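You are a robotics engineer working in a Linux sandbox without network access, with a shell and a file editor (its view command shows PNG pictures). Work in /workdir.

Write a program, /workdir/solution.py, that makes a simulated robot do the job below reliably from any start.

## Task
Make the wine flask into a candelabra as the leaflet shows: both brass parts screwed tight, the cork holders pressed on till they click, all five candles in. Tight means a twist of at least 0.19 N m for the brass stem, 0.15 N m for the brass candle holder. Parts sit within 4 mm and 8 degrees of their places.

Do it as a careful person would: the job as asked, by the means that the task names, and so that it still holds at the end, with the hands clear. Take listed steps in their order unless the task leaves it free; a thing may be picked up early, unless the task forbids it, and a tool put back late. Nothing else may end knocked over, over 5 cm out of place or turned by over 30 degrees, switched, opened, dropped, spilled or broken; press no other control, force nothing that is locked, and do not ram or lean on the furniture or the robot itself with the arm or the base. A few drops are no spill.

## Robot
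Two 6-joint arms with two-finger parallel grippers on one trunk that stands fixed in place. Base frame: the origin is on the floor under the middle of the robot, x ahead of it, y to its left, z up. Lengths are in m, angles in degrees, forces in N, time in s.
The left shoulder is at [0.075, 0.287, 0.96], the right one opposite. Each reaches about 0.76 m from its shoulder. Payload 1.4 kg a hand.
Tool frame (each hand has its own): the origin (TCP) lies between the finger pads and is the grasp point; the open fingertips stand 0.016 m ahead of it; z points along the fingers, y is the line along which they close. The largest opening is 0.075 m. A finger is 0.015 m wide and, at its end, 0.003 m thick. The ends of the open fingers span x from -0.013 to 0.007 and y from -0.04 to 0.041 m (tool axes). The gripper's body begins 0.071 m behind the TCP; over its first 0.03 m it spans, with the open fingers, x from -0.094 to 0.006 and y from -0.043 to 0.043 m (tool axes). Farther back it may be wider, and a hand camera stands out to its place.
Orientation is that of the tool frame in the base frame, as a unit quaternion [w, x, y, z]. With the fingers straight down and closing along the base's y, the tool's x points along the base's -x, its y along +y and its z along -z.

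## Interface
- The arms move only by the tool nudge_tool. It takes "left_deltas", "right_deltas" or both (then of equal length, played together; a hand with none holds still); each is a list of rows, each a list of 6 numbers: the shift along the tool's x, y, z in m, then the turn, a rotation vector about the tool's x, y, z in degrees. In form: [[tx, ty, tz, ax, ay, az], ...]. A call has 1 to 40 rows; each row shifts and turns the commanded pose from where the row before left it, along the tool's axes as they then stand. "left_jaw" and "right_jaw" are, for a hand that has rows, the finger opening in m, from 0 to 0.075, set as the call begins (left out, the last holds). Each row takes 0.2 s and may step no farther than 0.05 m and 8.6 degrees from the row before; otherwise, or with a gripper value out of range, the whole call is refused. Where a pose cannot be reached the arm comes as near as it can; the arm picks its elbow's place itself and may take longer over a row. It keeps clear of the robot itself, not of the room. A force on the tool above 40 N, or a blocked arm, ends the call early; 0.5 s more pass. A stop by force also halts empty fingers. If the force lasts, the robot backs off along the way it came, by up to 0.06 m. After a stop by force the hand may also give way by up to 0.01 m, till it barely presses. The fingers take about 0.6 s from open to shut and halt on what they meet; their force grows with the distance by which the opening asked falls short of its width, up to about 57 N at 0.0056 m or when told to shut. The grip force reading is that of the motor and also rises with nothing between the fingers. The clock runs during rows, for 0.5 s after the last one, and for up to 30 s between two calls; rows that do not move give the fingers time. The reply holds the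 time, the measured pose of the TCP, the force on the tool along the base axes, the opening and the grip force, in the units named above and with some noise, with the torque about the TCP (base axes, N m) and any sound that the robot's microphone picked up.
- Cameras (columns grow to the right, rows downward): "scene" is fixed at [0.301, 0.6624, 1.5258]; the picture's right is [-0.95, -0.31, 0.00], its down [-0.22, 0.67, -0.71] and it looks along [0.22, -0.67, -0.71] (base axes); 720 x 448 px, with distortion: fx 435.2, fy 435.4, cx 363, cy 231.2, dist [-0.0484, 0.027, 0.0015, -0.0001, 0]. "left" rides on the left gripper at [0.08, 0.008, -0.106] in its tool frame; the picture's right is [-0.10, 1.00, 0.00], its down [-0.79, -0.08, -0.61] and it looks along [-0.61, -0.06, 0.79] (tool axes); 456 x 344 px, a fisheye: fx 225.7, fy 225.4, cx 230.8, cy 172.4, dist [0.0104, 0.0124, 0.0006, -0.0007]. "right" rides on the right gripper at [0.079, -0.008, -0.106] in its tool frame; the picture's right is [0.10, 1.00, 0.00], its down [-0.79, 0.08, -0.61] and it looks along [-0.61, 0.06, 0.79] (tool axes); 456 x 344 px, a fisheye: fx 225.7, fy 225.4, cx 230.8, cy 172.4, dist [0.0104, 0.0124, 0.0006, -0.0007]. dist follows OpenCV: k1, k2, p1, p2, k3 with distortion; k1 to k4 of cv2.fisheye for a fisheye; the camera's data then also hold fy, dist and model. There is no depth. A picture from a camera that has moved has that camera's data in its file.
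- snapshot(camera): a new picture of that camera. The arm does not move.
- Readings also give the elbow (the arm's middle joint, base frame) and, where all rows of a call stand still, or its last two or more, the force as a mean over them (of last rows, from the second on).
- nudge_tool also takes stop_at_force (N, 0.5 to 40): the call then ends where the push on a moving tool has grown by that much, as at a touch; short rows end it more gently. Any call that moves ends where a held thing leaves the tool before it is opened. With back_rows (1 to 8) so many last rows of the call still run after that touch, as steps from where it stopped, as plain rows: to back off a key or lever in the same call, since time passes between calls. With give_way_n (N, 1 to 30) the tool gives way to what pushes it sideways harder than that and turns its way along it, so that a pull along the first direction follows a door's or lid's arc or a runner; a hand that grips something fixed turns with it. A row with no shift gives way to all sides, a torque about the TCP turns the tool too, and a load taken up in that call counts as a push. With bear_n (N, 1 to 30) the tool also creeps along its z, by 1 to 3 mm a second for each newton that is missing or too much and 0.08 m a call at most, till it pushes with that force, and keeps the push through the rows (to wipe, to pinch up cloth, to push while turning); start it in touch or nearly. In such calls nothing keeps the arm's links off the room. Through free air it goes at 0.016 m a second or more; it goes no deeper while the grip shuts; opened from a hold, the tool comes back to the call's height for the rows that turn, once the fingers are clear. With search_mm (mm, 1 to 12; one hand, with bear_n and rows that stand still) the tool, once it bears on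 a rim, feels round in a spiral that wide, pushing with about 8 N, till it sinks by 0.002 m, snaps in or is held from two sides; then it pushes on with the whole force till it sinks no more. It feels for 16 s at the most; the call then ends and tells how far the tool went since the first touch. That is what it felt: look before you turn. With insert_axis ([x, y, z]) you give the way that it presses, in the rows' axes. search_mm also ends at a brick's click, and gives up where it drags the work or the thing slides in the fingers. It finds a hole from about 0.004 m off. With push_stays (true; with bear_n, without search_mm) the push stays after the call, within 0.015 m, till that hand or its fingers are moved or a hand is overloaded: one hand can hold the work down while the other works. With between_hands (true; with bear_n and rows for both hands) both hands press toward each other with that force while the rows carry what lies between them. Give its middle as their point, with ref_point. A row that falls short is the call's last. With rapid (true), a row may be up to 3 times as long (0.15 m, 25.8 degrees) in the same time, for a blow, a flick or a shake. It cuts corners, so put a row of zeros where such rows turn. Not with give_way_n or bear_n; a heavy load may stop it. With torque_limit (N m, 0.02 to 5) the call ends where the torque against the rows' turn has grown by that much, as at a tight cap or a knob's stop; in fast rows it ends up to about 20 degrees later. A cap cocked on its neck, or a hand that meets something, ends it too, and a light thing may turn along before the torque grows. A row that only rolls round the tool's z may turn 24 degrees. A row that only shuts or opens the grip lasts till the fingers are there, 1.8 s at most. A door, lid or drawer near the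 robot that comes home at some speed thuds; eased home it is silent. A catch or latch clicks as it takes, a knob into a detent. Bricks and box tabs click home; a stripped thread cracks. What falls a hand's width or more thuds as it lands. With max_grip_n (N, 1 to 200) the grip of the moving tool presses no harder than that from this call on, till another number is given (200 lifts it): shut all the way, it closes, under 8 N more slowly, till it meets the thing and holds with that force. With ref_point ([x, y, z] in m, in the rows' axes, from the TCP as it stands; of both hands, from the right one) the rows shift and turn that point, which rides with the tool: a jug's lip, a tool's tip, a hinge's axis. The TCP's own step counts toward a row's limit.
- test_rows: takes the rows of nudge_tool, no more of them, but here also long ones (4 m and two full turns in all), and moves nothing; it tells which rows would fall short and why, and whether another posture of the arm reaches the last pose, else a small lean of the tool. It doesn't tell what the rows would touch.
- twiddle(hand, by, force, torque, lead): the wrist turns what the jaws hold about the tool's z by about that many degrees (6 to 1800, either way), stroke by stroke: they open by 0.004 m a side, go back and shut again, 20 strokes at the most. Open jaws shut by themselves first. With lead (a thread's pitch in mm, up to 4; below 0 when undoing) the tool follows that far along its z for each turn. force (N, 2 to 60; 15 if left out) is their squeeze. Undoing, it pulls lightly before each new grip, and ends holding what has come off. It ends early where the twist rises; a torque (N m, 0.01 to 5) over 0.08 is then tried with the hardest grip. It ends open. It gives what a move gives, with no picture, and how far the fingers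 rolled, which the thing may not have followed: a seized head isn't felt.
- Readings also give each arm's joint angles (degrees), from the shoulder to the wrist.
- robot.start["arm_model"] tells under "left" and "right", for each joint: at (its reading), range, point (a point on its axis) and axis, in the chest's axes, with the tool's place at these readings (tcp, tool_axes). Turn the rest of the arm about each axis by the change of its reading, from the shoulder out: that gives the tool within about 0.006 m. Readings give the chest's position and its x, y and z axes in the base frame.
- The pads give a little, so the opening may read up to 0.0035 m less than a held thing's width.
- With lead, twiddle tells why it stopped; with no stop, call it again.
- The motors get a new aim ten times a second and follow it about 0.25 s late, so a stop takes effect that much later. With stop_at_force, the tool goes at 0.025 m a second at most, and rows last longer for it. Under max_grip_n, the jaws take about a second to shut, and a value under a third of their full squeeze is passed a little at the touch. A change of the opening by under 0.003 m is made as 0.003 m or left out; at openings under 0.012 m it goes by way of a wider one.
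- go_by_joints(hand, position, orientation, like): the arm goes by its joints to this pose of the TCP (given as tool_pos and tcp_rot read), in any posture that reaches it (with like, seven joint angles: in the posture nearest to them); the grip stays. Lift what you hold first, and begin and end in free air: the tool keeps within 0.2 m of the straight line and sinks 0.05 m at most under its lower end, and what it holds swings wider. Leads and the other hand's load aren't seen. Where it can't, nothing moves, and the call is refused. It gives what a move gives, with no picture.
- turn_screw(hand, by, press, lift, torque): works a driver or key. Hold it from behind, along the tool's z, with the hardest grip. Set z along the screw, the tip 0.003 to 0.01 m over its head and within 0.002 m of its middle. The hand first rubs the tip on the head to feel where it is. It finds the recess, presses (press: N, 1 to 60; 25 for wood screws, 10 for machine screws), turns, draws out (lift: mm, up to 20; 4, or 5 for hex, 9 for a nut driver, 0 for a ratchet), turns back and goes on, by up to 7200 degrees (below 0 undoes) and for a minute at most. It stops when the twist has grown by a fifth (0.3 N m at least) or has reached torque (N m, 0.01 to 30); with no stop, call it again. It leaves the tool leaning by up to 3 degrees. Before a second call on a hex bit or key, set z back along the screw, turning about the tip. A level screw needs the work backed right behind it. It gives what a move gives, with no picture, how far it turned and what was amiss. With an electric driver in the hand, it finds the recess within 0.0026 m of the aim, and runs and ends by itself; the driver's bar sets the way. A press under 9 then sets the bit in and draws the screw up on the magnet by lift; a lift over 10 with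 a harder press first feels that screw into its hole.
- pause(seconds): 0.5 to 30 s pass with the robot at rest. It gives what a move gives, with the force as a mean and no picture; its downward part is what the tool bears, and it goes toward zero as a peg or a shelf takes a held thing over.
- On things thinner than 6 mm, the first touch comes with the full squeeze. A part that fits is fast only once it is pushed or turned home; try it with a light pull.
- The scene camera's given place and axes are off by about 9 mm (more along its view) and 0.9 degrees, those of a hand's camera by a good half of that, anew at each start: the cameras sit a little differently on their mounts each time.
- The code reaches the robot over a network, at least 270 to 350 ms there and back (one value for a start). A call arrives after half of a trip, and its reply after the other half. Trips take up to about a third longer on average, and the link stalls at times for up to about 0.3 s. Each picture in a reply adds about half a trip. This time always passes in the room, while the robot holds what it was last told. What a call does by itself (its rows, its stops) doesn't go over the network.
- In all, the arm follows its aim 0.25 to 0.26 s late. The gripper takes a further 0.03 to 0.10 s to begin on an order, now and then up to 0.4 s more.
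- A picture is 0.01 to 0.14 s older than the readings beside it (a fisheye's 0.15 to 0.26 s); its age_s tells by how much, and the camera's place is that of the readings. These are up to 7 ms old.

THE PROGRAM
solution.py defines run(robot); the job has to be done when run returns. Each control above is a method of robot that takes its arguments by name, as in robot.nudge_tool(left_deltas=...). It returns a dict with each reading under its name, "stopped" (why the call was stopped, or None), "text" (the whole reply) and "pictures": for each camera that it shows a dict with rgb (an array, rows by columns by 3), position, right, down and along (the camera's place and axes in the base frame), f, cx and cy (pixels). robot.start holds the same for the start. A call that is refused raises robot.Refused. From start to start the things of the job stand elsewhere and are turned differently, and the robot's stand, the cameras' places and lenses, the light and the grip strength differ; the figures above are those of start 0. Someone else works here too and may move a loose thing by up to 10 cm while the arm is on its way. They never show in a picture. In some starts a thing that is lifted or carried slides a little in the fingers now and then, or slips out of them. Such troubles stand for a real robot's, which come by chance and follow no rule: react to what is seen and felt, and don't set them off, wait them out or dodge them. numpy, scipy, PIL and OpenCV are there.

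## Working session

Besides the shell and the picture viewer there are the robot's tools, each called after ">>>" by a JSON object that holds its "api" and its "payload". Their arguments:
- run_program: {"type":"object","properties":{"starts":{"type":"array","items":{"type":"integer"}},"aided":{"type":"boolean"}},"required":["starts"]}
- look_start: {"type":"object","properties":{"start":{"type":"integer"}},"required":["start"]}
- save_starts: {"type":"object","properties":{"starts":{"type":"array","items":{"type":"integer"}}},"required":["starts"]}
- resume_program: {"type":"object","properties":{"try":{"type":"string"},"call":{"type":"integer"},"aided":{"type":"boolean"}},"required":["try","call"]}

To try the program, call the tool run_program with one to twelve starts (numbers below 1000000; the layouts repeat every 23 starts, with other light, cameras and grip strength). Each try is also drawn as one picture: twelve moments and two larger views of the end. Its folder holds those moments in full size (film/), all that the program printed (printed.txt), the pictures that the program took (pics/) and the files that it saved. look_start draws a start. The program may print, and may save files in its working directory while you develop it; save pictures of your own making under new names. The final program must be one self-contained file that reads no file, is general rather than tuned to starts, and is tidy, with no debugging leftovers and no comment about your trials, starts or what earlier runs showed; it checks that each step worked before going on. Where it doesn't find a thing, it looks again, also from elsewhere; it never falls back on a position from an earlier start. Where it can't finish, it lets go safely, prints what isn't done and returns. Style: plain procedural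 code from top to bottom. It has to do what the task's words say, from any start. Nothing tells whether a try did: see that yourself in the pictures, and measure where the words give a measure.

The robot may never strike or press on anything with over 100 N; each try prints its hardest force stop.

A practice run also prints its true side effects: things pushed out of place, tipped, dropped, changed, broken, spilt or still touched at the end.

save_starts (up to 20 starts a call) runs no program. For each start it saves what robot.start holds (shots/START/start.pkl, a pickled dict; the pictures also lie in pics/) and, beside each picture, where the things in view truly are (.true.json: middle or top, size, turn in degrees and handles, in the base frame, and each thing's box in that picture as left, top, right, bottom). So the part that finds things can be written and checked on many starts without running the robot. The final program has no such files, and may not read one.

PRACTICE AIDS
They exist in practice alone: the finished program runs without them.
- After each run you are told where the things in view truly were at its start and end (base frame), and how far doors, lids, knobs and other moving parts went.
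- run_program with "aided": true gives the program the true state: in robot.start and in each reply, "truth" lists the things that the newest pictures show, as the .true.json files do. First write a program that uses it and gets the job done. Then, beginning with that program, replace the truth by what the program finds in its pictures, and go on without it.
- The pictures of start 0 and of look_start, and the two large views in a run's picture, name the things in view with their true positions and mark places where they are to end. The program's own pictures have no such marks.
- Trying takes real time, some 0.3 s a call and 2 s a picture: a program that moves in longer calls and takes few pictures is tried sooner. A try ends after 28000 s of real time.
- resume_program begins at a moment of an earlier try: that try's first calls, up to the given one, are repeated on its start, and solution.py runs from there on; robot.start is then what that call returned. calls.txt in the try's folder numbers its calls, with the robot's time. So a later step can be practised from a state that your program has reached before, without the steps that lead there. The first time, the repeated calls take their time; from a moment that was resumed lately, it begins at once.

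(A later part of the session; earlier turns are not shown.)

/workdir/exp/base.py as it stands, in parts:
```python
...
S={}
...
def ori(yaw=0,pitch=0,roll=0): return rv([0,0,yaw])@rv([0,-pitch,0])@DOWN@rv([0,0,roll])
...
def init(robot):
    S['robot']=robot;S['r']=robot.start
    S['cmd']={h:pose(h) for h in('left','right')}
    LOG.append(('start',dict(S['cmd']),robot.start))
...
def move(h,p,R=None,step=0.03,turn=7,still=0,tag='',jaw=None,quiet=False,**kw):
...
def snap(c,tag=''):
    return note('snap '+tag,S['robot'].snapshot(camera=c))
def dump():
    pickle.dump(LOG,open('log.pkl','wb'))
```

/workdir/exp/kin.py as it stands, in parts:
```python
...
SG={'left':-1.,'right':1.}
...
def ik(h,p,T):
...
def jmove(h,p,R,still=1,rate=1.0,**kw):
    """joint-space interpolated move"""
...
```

View /workdir/v/a.png

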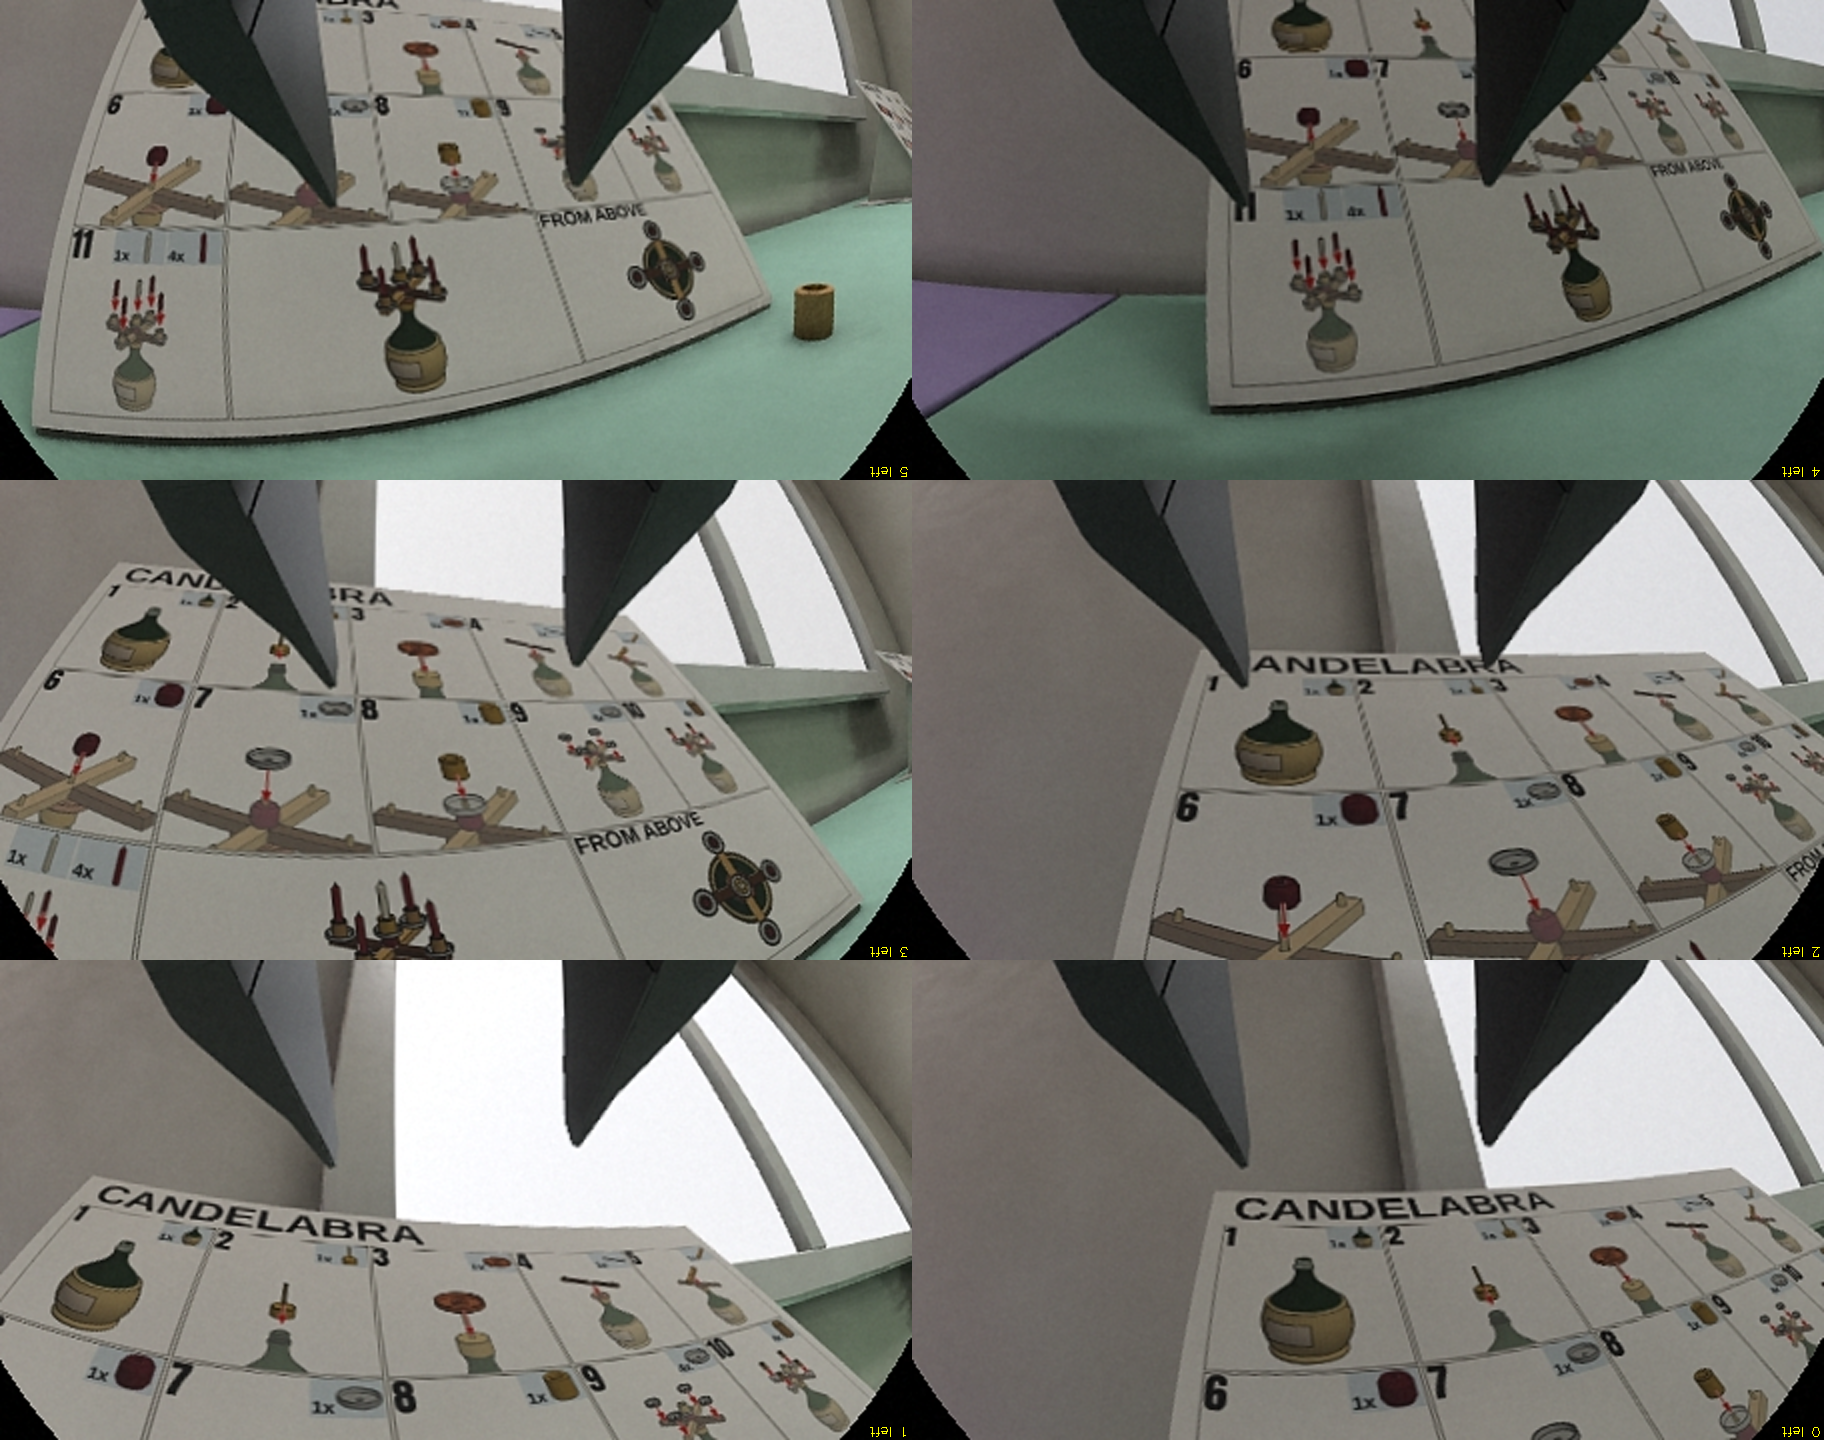

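```bash
cd /workdir; cat > exp/e2.py <<'E'
def via(h,p,R,z=0.9,**kw):
    c,C=S['cmd'][h]
    if c[2]<z-0.02: move(h,[c[0],c[1],z],quiet=True)
    if p[2]<z-0.02:
        jmove(h,[p[0],p[1],z],R,still=0);move(h,p,R,still=1,**kw)
    else: jmove(h,p,R,**kw)
P=[('left',[0.434,0.115,0.80],ori(-30,10),'dish'),('left',[0.416,0.035,0.80],ori(-30,30),'bead'),('left',[0.374,-0.107,0.79],ori(-50,25),'pan'),
('left',[0.565,0.03,0.80],ori(-30,35),'holder'),('left',[0.478,0.315,0.80],ori(-13,20),'pale'),('left',[0.478,0.315,0.79],ori(77,30),'pale'),('left',[0.66,0.235,0.80],ori(-15,42),'dark'),
('right',[0.40,-0.23,0.82],ori(-12,20),'stem'),('right',[0.40,-0.23,0.82],ori(78,25),'stem'),('right',[0.48,-0.275,0.81],ori(0,25),'cork'),('right',[0.49,-0.39,0.87],ori(-30,50),'rack'),
('right',[0.49,-0.18,0.96],ori(15,55),'neck'),('right',[0.55,-0.17,0.99],ori(15,40),'neck'),('right',[0.52,-0.22,0.97],ori(50,50),'neck'),('right',[0.42,-0.2,0.88],ori(15,60),'body')]
def run(robot):
    init(robot)
    try:
        rng=np.random.default_rng(0)
        for h in('left','right'):
            for hh,p,R,tag in P:
                if hh==h: via(h,p,R,z=0.86 if h=='left' else 0.88,tag=tag);snap(h,tag)
            c=S['cmd'][h][0];move(h,[c[0]-0.05,c[1],0.92])
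            n=0
            while n<(24 if h=='left' else 10):
                p=np.array([rng.uniform(0.3,0.6),rng.uniform(-0.05,0.35) if h=='left' else rng.uniform(-0.35,0.1),rng.uniform(0.88,1.05)])
                if h=='right': p[0]=rng.uniform(0.3,0.4);p[2]=rng.uniform(0.92,1.03)
                R=ori(rng.uniform(-70,70),rng.uniform(0,40),rng.uniform(-40,40))
                q,m=ik(h,p,R)
                g=p+R[:,2]*(0.74-p[2])/R[2,2]
                if m<4 or not(0.4<g[0]<0.65 and -0.3<g[1]<0.3) or np.hypot(p[0]-0.57,p[1]+0.165)<0.2: continue
                jmove(h,p,R);snap(h,'cal');n+=1
            jmove(h,[0.25,-0.45*SG[h],1.0],ori(0,0))
        snap('scene')
        h='left'
        p0=np.array([0.42,0.05,0.98]);jmove(h,p0,ori(-35,30))
        for ax in range(3):
            d=np.eye(3)[ax]
            for k in [2,4,6,8,10,12,14,16,18,20,18,16,14,12,10,8,6,4,2,0,-2,-4,-6,0]:
                move(h,p0+d*k*1e-3,tag='fr')
    finally: dump()
if __name__=='__main__':
    for h,p,R,t in P: print(t,ik(h,np.array(p),R)[1],ik(h,np.array([p[0],p[1],max(p[2],0.86 if h=='left' else 0.88)]),R)[1])
E
cat exp/base.py exp/kin.py exp/e2.py > solution.py; python3 solution.py
```

```text
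dish 48.67905337665456 37.52230821186903
bead 66.4160514497819 66.84174139218601
pan 49.14735709803284 42.136430078753506
holder 41.3196499851817 35.39164574941019
pale 64.18536653062216 52.45593700274945
pale 38.30492529303365 35.80834240319724
dark 39.26035262533701 34.099559398839865
stem 54.18475047834772 52.49785968275413
stem 48.67336345427657 41.734985892343644
cork 66.58166725333429 56.8751806225081
rack 49.519371120837334 50.49334919613416
neck 54.59500482350467 54.59500482350467
neck 48.455419095980346 48.455419095980346
neck 52.427853412844335 52.427853412844335
body 23.139423525997586 23.139423525997586
```

>>> {"api": "run_program", "payload": {"starts": [0]}}

```text
start 0: the program ran to its end; ended at 264 s after 195 calls; force stops 0; side effects: none; picture: runs/005_start0/film.png
truly, at the start (base frame, m): copper drip pan middle [0.374, -0.107, 0.745], turned -138.0 degrees; wooden bead middle [0.416, 0.035, 0.752], turned 34.0 degrees; dark arm middle [0.676, 0.232, 0.753], turned 75.0 degrees; pale arm middle [0.478, 0.315, 0.753], turned -13.0 degrees; tin drip dish middle [0.434, 0.115, 0.744], turned -112.0 degrees; red candle middle [0.588, -0.328, 0.787], turned -126.0 degrees; tin drip dish middle [0.565, 0.098, 0.744], turned -101.0 degrees; red candle middle [0.567, -0.357, 0.787], turned -126.0 degrees; tin drip dish middle [0.507, -0.015, 0.744], turned 17.0 degrees; red candle middle [0.545, -0.386, 0.787], turned -126.0 degrees; tin drip dish middle [0.522, 0.201, 0.744], turned 104.0 degrees; red candle middle [0.524, -0.415, 0.787], turned -126.0 degrees; tin drip dish middle [0.46, -0.09, 0.744], turned 11.0 degrees; white candle middle [0.503, -0.444, 0.787], turned -126.0 degrees; brass stem middle [0.401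, -0.23, 0.758], turned -12.0 degrees; brass candle holder middle [0.571, 0.027, 0.754], turned -132.0 degrees
truly, at the end (base frame, m): copper drip pan middle [0.374, -0.107, 0.745], turned -138.0 degrees; wooden bead middle [0.416, 0.035, 0.752], turned 34.0 degrees; dark arm middle [0.676, 0.232, 0.753], turned 75.0 degrees; pale arm middle [0.478, 0.315, 0.753], turned -13.0 degrees; tin drip dish middle [0.434, 0.115, 0.744], turned -112.0 degrees; red candle middle [0.588, -0.328, 0.787], turned -126.0 degrees; tin drip dish middle [0.565, 0.098, 0.744], turned -101.0 degrees; red candle middle [0.567, -0.357, 0.787], turned -126.0 degrees; tin drip dish middle [0.507, -0.015, 0.744], turned 17.0 degrees; red candle middle [0.545, -0.386, 0.787], turned -126.0 degrees; tin drip dish middle [0.522, 0.201, 0.744], turned 104.0 degrees; red candle middle [0.524, -0.415, 0.787], turned -126.0 degrees; tin drip dish middle [0.46, -0.09, 0.744], turned 11.0 degrees; white candle middle [0.503, -0.444, 0.787], turned -126.0 degrees; brass stem middle [0.401, -0.23, 0.758], turned -12.0 degrees; brass candle holder middle [0.571, 0.027, 0.754], turned -132.0 degrees
 [-1.1  0.   1.7] dR [-0.4 -0.3 -0.3] F [-4.0, 2.9, -3.5] M [-0.04, -0.04, -0.05] op 0.075 0.0 q [34.7, 18.2, 0.0, 81.4, 50.1, 89.6, -0.4] None
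fr l t 252.0 p [0.419  0.0501 0.9997] dp [-1.   0.1  3.7] dR [-0.4 -0.3 -0.3] F [-2.4, 2.0, -2.1] M [-0.02, -0.02, -0.05] op 0.075 0.2 q [34.7, 18.2, 0.0, 81.4, 50.1, 89.6, -0.4] None
fr l t 253.0 p [0.4192 0.0501 0.9996] dp [-0.8  0.1  5.6] dR [-0.4 -0.3 -0.3] F [-0.4, 0.5, -0.6] M [0.03, 0.02, -0.05] op 0.075 0.1 q [34.7, 18.2, 0.0, 81.4, 50.1, 89.6, -0.4] None
fr l t 254.0 p [0.4189 0.0497 0.9996] dp [-1.1 -0.3  7.6] dR [-0.4 -0.3 -0.3] F [0.1, -0.4, 1.3] M [0.01, 0.05, -0.02] op 0.075 0.0 q [34.8, 18.1, 0.0, 81.5, 50.0, 89.6, -0.4] None
fr l t 255.0 p [0.4185 0.0506 0.9985] dp [-1.5  0.6  8.5] dR [-0.3 -0.1 -0.1] F [1.7, -0.8, 3.4] M [0.03, 0.04, 0.0] op 0.075 0.1 q [34.7, 18.1, 0.0, 81.7, 50.0, 89.6, -0.4] None
fr l t 256.0 p [0.4186 0.0501 0.9971] dp [-1.4  0.1  9.1] dR [-0.2 -0.1 -0.3] F [1.3, -1.4, 2.5] M [0.01, 0.07, -0.06] op 0.075 0.0 q [34.8, 18.1, 0.0, 82.0, 49.6, 89.6, -0.4] None
fr l t 257.0 p [0.4177 0.0502 0.9939] dp [-2.3  0.2  7.9] dR [-0.2  0.  -0.3] F [2.4, -0.6, 1.9] M [0.03, 0.04, -0.04] op 0.075 0.1 q [34.8, 18.1, 0.0, 82.7, 49.1, 89.6, -0.4] None
fr l t 258.0 p [0.4186 0.0498 0.9933] dp [-1.4 -0.2  9.3] dR [-0.4 -0.2 -0.3] F [2.3, -1.1, 2.8] M [0.04, 0.07, -0.05] op 0.075 0.1 q [34.8, 18.1, 0.0, 82.9, 48.7, 89.6, -0.4] None
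fr l t 259.0 p [0.4188 0.0501 0.9913] dp [-1.2  0.1  9.3] dR [-0.4 -0.2 -0.3] F [0.6, -1.3, 3.4] M [0.07, 0.08, -0.01] op 0.075 0.1 q [34.7, 18.1, 0.0, 83.4, 48.3, 89.6, -0.4] None
fr l t 260.0 p [0.4188 0.0501 0.9902] dp [-1.2  0.1 10.2] dR [-0.4 -0.2 -0.3] F [1.3, -1.5, 3.3] M [0.07, 0.07, -0.03] op 0.075 0.1 q [34.7, 18.1, 0.0, 83.6, 48.0, 89.6, -0.4] None
fr l t 261.0 p [0.4186 0.0507 0.9865] dp [-1.4  0.7  8.5] dR [-0.2  0.  -0.2] F [1.9, -0.9, 3.0] M [0.04, 0.09, -0.02] op 0.075 0.0 q [34.7, 18.1, 0.0, 84.4, 47.4, 89.6, -0.4] None
fr l t 262.0 p [0.419  0.05   0.9857] dp [-1.   0.   9.7] dR [-0.4 -0.2 -0.3] F [1.3, -0.4, 2.6] M [0.06, 0.08, -0.06] op 0.075 0.1 q [34.7, 18.1, 0.0, 84.7, 46.9, 89.6, -0.4] None
fr l t 263.0 p [0.4189 0.0502 0.983 ] dp [-1.1  0.2  9. ] dR [-0.3 -0.2 -0.2] F [0.7, -1.3, 3.1] M [0.03, 0.09, -0.02] op 0.075 0.1 q [34.7, 18.1, 0.0, 85.2, 46.4, 89.6, -0.4] None
fr l t 264.0 p [0.4189 0.0501 0.9826] dp [-1.1  0.1  2.6] dR [-0.4 -0.2 -0.3] F [-1.9, 1.6, 0.7] M [0.01, -0.02, -0.02] op 0.075 0.0 q [34.7, 18.1, 0.0, 85.3, 46.3, 89.6, -0.4] None
```

```bash
cd /workdir; python3 tools/sheet.py - "range(0,12)" 2 3 "(80,0,380,220)"
```

```text
50
```

View /workdir/v/a.png

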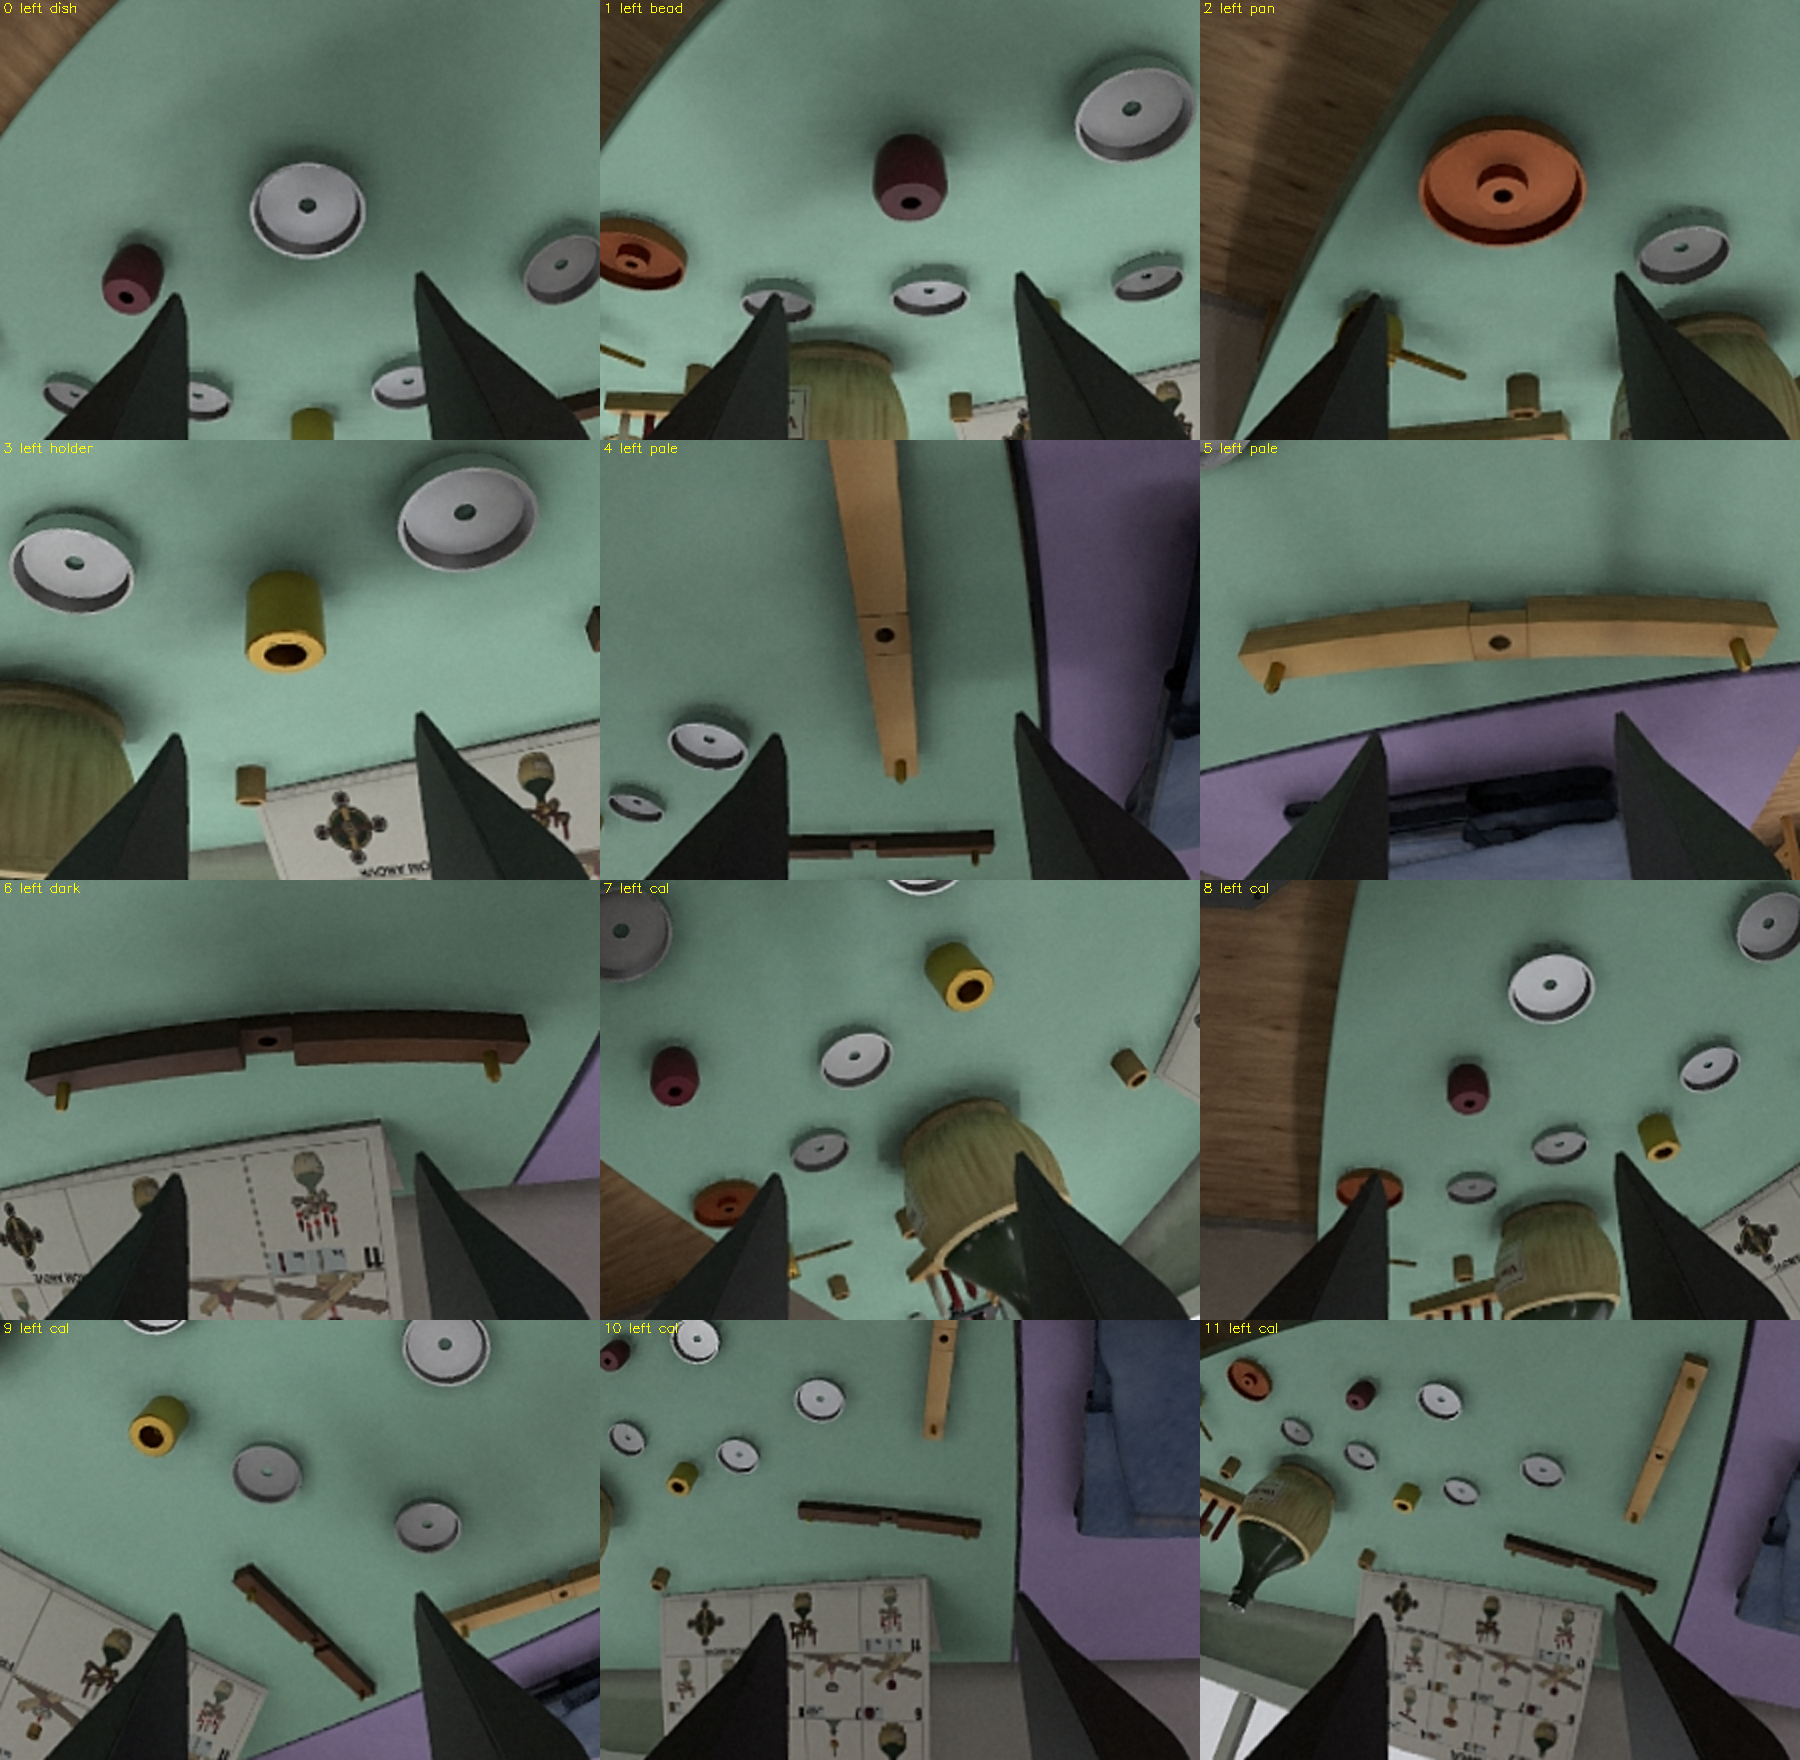

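```bash
cd /workdir; python3 tools/sheet.py - "range(31,39)" 2 3 "(80,0,380,260)"; grep '^fr' runs/005_start0/printed.txt | sed 's/.* dp/dp/; s/ M .* q / q /; s/None//' | head -60
```

```text
50
dp [-8.3  3.2  1.8] dR [ 0.4  0.7 -0.8] F [-5.2, 4.1, -2.2] q [34.7, 17.7, 0.0, 85.7, 47.4, 89.3, -0.9] 
dp [-8.6  2.3  1.4] dR [ 0.4  0.7 -0.8] F [-5.7, 3.6, -2.4] q [34.7, 18.1, 0.0, 85.2, 47.4, 89.3, -0.9] 
dp [-8.9  1.   2.1] dR [ 0.3  0.6 -0.9] F [-4.8, 3.6, -3.7] q [34.7, 18.5, 0.0, 84.7, 47.5, 89.3, -0.9] 
dp [-9.2 -0.1  1.9] dR [ 0.2  0.4 -0.9] F [-6.1, 3.8, -3.4] q [34.7, 18.9, 0.0, 84.2, 47.5, 89.3, -0.9] 
dp [-7.7  0.2  2.6] dR [ 0.1  0.3 -0.5] F [-6.0, 3.6, -2.8] q [34.4, 19.3, 0.0, 83.6, 47.5, 89.3, -1.0] 
dp [-7.4  0.1  2.7] dR [-0.   0.3 -0.5] F [-6.4, 3.0, -2.7] q [34.3, 19.6, 0.0, 83.1, 47.5, 89.3, -1.0] 
dp [-7.8  0.5  2.3] dR [ 0.   0.2 -0.3] F [-6.4, 3.1, -3.2] q [34.1, 19.9, 0.0, 82.8, 47.5, 89.3, -1.0] 
dp [-7.1  0.9  2.7] dR [-0.1  0.1 -0.1] F [-6.6, 3.9, -3.3] q [33.8, 20.3, 0.0, 82.3, 47.5, 89.3, -1.0] 
dp [-6.1 -0.1  3.7] dR [-0.3 -0.1 -0. ] F [-7.0, 3.2, -2.7] q [33.7, 20.7, 0.0, 81.6, 47.6, 89.3, -1.0] 
dp [-5.8 -0.7  4.1] dR [-0.4 -0.3  0.1] F [-6.2, 3.9, -3.2] q [33.6, 21.1, 0.0, 81.0, 47.6, 89.3, -1.0] 
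dp [-3.8 -0.6  4.1] dR [-0.4 -0.3  0.1] F [-4.9, 3.0, -1.4] q [33.6, 21.0, 0.0, 81.0, 47.6, 89.3, -1.0] 
dp [-1.9 -0.6  4.1] dR [-0.3 -0.3  0.1] F [-1.2, 0.6, -1.2] q [33.6, 21.0, 0.0, 81.1, 47.5, 89.3, -1.0] 
dp [-0.2 -0.9  4.2] dR [-0.3 -0.3  0.1] F [-0.3, 0.3, 0.5] q [33.7, 21.0, 0.0, 81.1, 47.5, 89.3, -1.0] 
dp [ 1.5 -0.9  4.3] dR [-0.2 -0.3  0. ] F [1.1, -1.6, 1.8] q [33.7, 21.0, 0.0, 81.1, 47.5, 89.3, -1.0] 
dp [ 2.8 -1.6  3.6] dR [-0.2 -0.2 -0. ] F [4.3, -2.1, 1.9] q [33.8, 20.9, 0.0, 81.3, 47.5, 89.3, -1.0] 
dp [ 3.4 -0.9  1.5] dR [ 0.   0.1 -0.1] F [4.0, -2.1, 2.2] q [33.9, 20.9, 0.0, 81.7, 47.5, 89.3, -1.0] 
dp [ 2.6  0.5 -2.4] dR [ 0.3  0.7 -0. ] F [5.3, -2.7, 2.2] q [33.9, 20.9, 0.0, 82.4, 47.5, 89.3, -0.9] 
dp [ 3.5  1.3 -4.5] dR [ 0.5  1.  -0.2] F [5.7, -3.0, 1.5] q [33.9, 20.8, 0.0, 82.8, 47.4, 89.3, -0.9] 
dp [ 3.5  1.4 -6.3] dR [ 0.7  1.2 -0.2] F [7.8, -3.6, 3.2] q [34.1, 20.8, 0.0, 83.2, 47.4, 89.3, -0.9] 
dp [ 2.5  1.5 -6.9] dR [ 0.8  1.4 -0.4] F [6.6, -3.1, 1.9] q [34.2, 20.4, 0.0, 83.8, 47.4, 89.3, -0.9] 
dp [ 2.5  1.7 -5.8] dR [ 0.8  1.4 -0.5] F [5.9, -4.3, 2.5] q [34.4, 19.9, 0.0, 84.3, 47.4, 89.4, -0.9] 
dp [ 2.7  1.7 -5.9] dR [ 0.8  1.5 -0.5] F [6.9, -3.8, 1.9] q [34.5, 19.6, 0.0, 84.7, 47.4, 89.4, -0.7] 
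dp [ 1.8  2.6 -5.6] dR [ 0.8  1.5 -0.5] F [6.5, -3.4, 1.8] q [34.7, 19.0, 0.0, 85.4, 47.4, 89.5, -0.6] 
dp [-3.9  2.7 -5.4] dR [ 0.8  1.4 -0.4] F [0.3, 0.2, -0.6] q [34.6, 19.1, 0.0, 85.3, 47.4, 89.5, -0.6] 
dp [-3.4  1.4 -5.4] dR [ 0.9  1.4 -0.2] F [1.5, -0.4, -0.4] q [34.5, 19.1, 0.0, 85.3, 47.4, 89.5, -0.6] 
dp [-3.1  0.3 -5.4] dR [ 0.9  1.4 -0.2] F [1.2, -1.7, 0.9] q [34.4, 19.1, 0.0, 85.3, 47.4, 89.5, -0.6] 
dp [-3.  -1.5 -5.4] dR [ 0.9  1.4 -0.2] F [2.0, -1.9, 0.7] q [34.4, 19.0, 0.0, 85.3, 47.4, 89.4, -0.6] 
dp [-2.2 -2.5 -5.3] dR [0.8 1.5 0. ] F [4.3, -3.5, 2.2] q [34.2, 19.0, 0.0, 85.3, 47.4, 89.4, -0.7] 
dp [-1.  -3.1 -5.4] dR [0.9 1.5 0.3] F [5.6, -4.8, 2.3] q [33.9, 19.0, 0.0, 85.3, 47.4, 89.4, -0.7] 
dp [-1.9 -2.6 -5.7] dR [0.9 1.6 0.4] F [5.4, -4.4, 1.7] q [33.7, 18.7, 0.0, 85.8, 47.3, 89.4, -0.7] 
dp [-1.  -2.6 -5.7] dR [0.9 1.6 0.8] F [5.4, -4.5, 2.5] q [33.4, 18.6, 0.0, 85.9, 47.3, 89.4, -0.7] 
dp [-1.3 -2.7 -6.8] dR [1.  1.7 0.7] F [5.7, -4.6, 1.5] q [33.2, 18.4, 0.0, 86.4, 47.1, 89.4, -0.8] 
dp [-0.7 -2.2 -6.3] dR [1.  1.5 0.8] F [5.3, -4.9, 1.8] q [32.9, 18.0, 0.0, 86.9, 46.9, 89.3, -1.1] 
dp [ 0.4 -2.2 -5.6] dR [1.  1.2 0.9] F [6.2, -3.9, 1.4] q [32.7, 17.9, 0.0, 86.9, 46.9, 89.3, -1.3] 
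dp [ 0.4 -0.2 -5.2] dR [1.  1.2 0.9] F [4.0, -2.5, 1.3] q [32.7, 17.8, 0.0, 86.9, 46.9, 89.3, -1.4] 
dp [-0.2  1.1 -5.1] dR [1.  1.2 0.7] F [3.1, -2.7, 0.9] q [32.8, 17.8, 0.0, 86.9, 46.9, 89.4, -1.3] 
dp [-0.9  2.1 -5. ] dR [1.  1.3 0.6] F [2.5, -1.4, -0.1] q [33.0, 17.9, 0.0, 86.8, 46.9, 89.4, -1.3] 
dp [-1.   3.8 -5. ] dR [1.  1.3 0.6] F [1.1, 0.0, 0.8] q [33.0, 17.9, 0.0, 86.8, 46.9, 89.4, -1.3] 
dp [-1.3  5.4 -4.9] dR [1.  1.3 0.5] F [-0.5, 0.7, -1.2] q [33.1, 17.9, 0.0, 86.8, 46.9, 89.4, -1.3] 
dp [-2.4  5.4 -5.2] dR [1.  1.3 0.2] F [-2.0, 1.7, -2.3] q [33.4, 17.9, 0.0, 86.8, 46.9, 89.4, -1.3] 
dp [-2.8  6.5 -5.1] dR [1.  1.3 0.1] F [-2.0, 3.7, -3.0] q [33.6, 17.9, 0.0, 86.8, 46.9, 89.4, -1.2] 
dp [-3.9  6.7 -4.9] dR [ 1.   1.3 -0.2] F [-3.4, 2.3, -2.1] q [33.8, 17.9, 0.0, 86.7, 46.9, 89.5, -1.2] 
dp [-3.   5.9 -1.7] dR [ 0.7  0.7 -0.3] F [-3.7, 3.7, -2.5] q [34.1, 17.9, 0.0, 86.1, 47.0, 89.5, -1.2] 
dp [-4.1  6.4 -1.4] dR [ 0.6  0.8 -0.4] F [-4.9, 3.1, -3.7] q [34.3, 17.9, 0.0, 86.1, 47.0, 89.5, -1.0] 
dp [-3.3  5.6  1.4] dR [ 0.3  0.3 -0.4] F [-5.1, 4.9, -2.8] q [34.5, 17.9, 0.0, 85.6, 47.0, 89.5, -0.8] 
dp [-4.1  6.3  1.4] dR [ 0.2  0.5 -0.4] F [-4.6, 4.6, -1.9] q [34.7, 17.9, 0.0, 85.6, 47.0, 89.5, -0.6] 
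dp [-4.1  5.9  2.1] dR [-0.   0.3 -0.5] F [-5.2, 4.4, -3.5] q [35.0, 18.1, 0.0, 85.2, 47.0, 89.6, -0.4] 
dp [-3.   1.3  2.5] dR [ 0.   0.3 -0.3] F [-1.4, 0.4, -0.5] q [34.8, 18.1, 0.0, 85.2, 46.9, 89.6, -0.4] 
dp [-2.9  1.5  0.6] dR [ 0.   0.3 -0.3] F [-2.4, 1.3, -0.7] q [34.7, 18.1, 0.0, 85.2, 47.0, 89.6, -0.4] 
dp [-3.   1.3 -1.4] dR [ 0.   0.3 -0.3] F [-5.0, 2.7, -3.0] q [34.8, 18.1, 0.0, 85.2, 47.0, 89.6, -0.4] 
dp [-1.4 -0.1 -0.6] dR [-0.2 -0.1 -0.3] F [-4.5, 3.2, -2.7] q [34.8, 18.1, 0.0, 84.7, 47.0, 89.6, -0.4] 
dp [-0.8 -0.4 -0.5] dR [-0.4 -0.2 -0.3] F [-3.9, 2.9, -4.2] q [34.7, 18.1, 0.0, 84.2, 47.2, 89.6, -0.4] 
dp [-1.4 -0.3 -1.5] dR [-0.4 -0.2 -0.3] F [-4.7, 3.3, -3.1] q [34.8, 18.1, 0.0, 84.0, 47.6, 89.6, -0.4] 
dp [-0.8 -0.1 -1.2] dR [-0.4 -0.2 -0.3] F [-4.4, 3.5, -3.9] q [34.7, 18.1, 0.0, 83.4, 48.1, 89.6, -0.4] 
dp [-0.4 -0.4  0. ] dR [-0.4 -0.3 -0.3] F [-4.1, 3.2, -3.9] q [34.7, 18.2, 0.0, 82.7, 48.6, 89.6, -0.4] 
dp [-0.6 -0.5 -0.6] dR [-0.4 -0.2 -0.3] F [-4.1, 2.9, -3.3] q [34.8, 18.2, 0.0, 82.4, 49.0, 89.6, -0.4] 
dp [-0.5 -0.2  0.1] dR [-0.4 -0.3 -0.3] F [-5.3, 2.6, -3.9] q [34.7, 18.2, 0.0, 81.8, 49.5, 89.6, -0.4] 
dp [-1.  -0.4 -0.2] dR [-0.4 -0.3 -0.3] F [-4.5, 3.6, -2.5] q [34.8, 18.2, 0.0, 81.4, 50.0, 89.6, -0.4] 
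dp [-1.1  0.   1.7] dR [-0.4 -0.3 -0.3] F [-4.0, 2.9, -3.5] q [34.7, 18.2, 0.0, 81.4, 50.1, 89.6, -0.4] 
dp [-1.   0.1  3.7] dR [-0.4 -0.3 -0.3] F [-2.4, 2.0, -2.1] q [34.7, 18.2, 0.0, 81.4, 50.1, 89.6, -0.4] 
```

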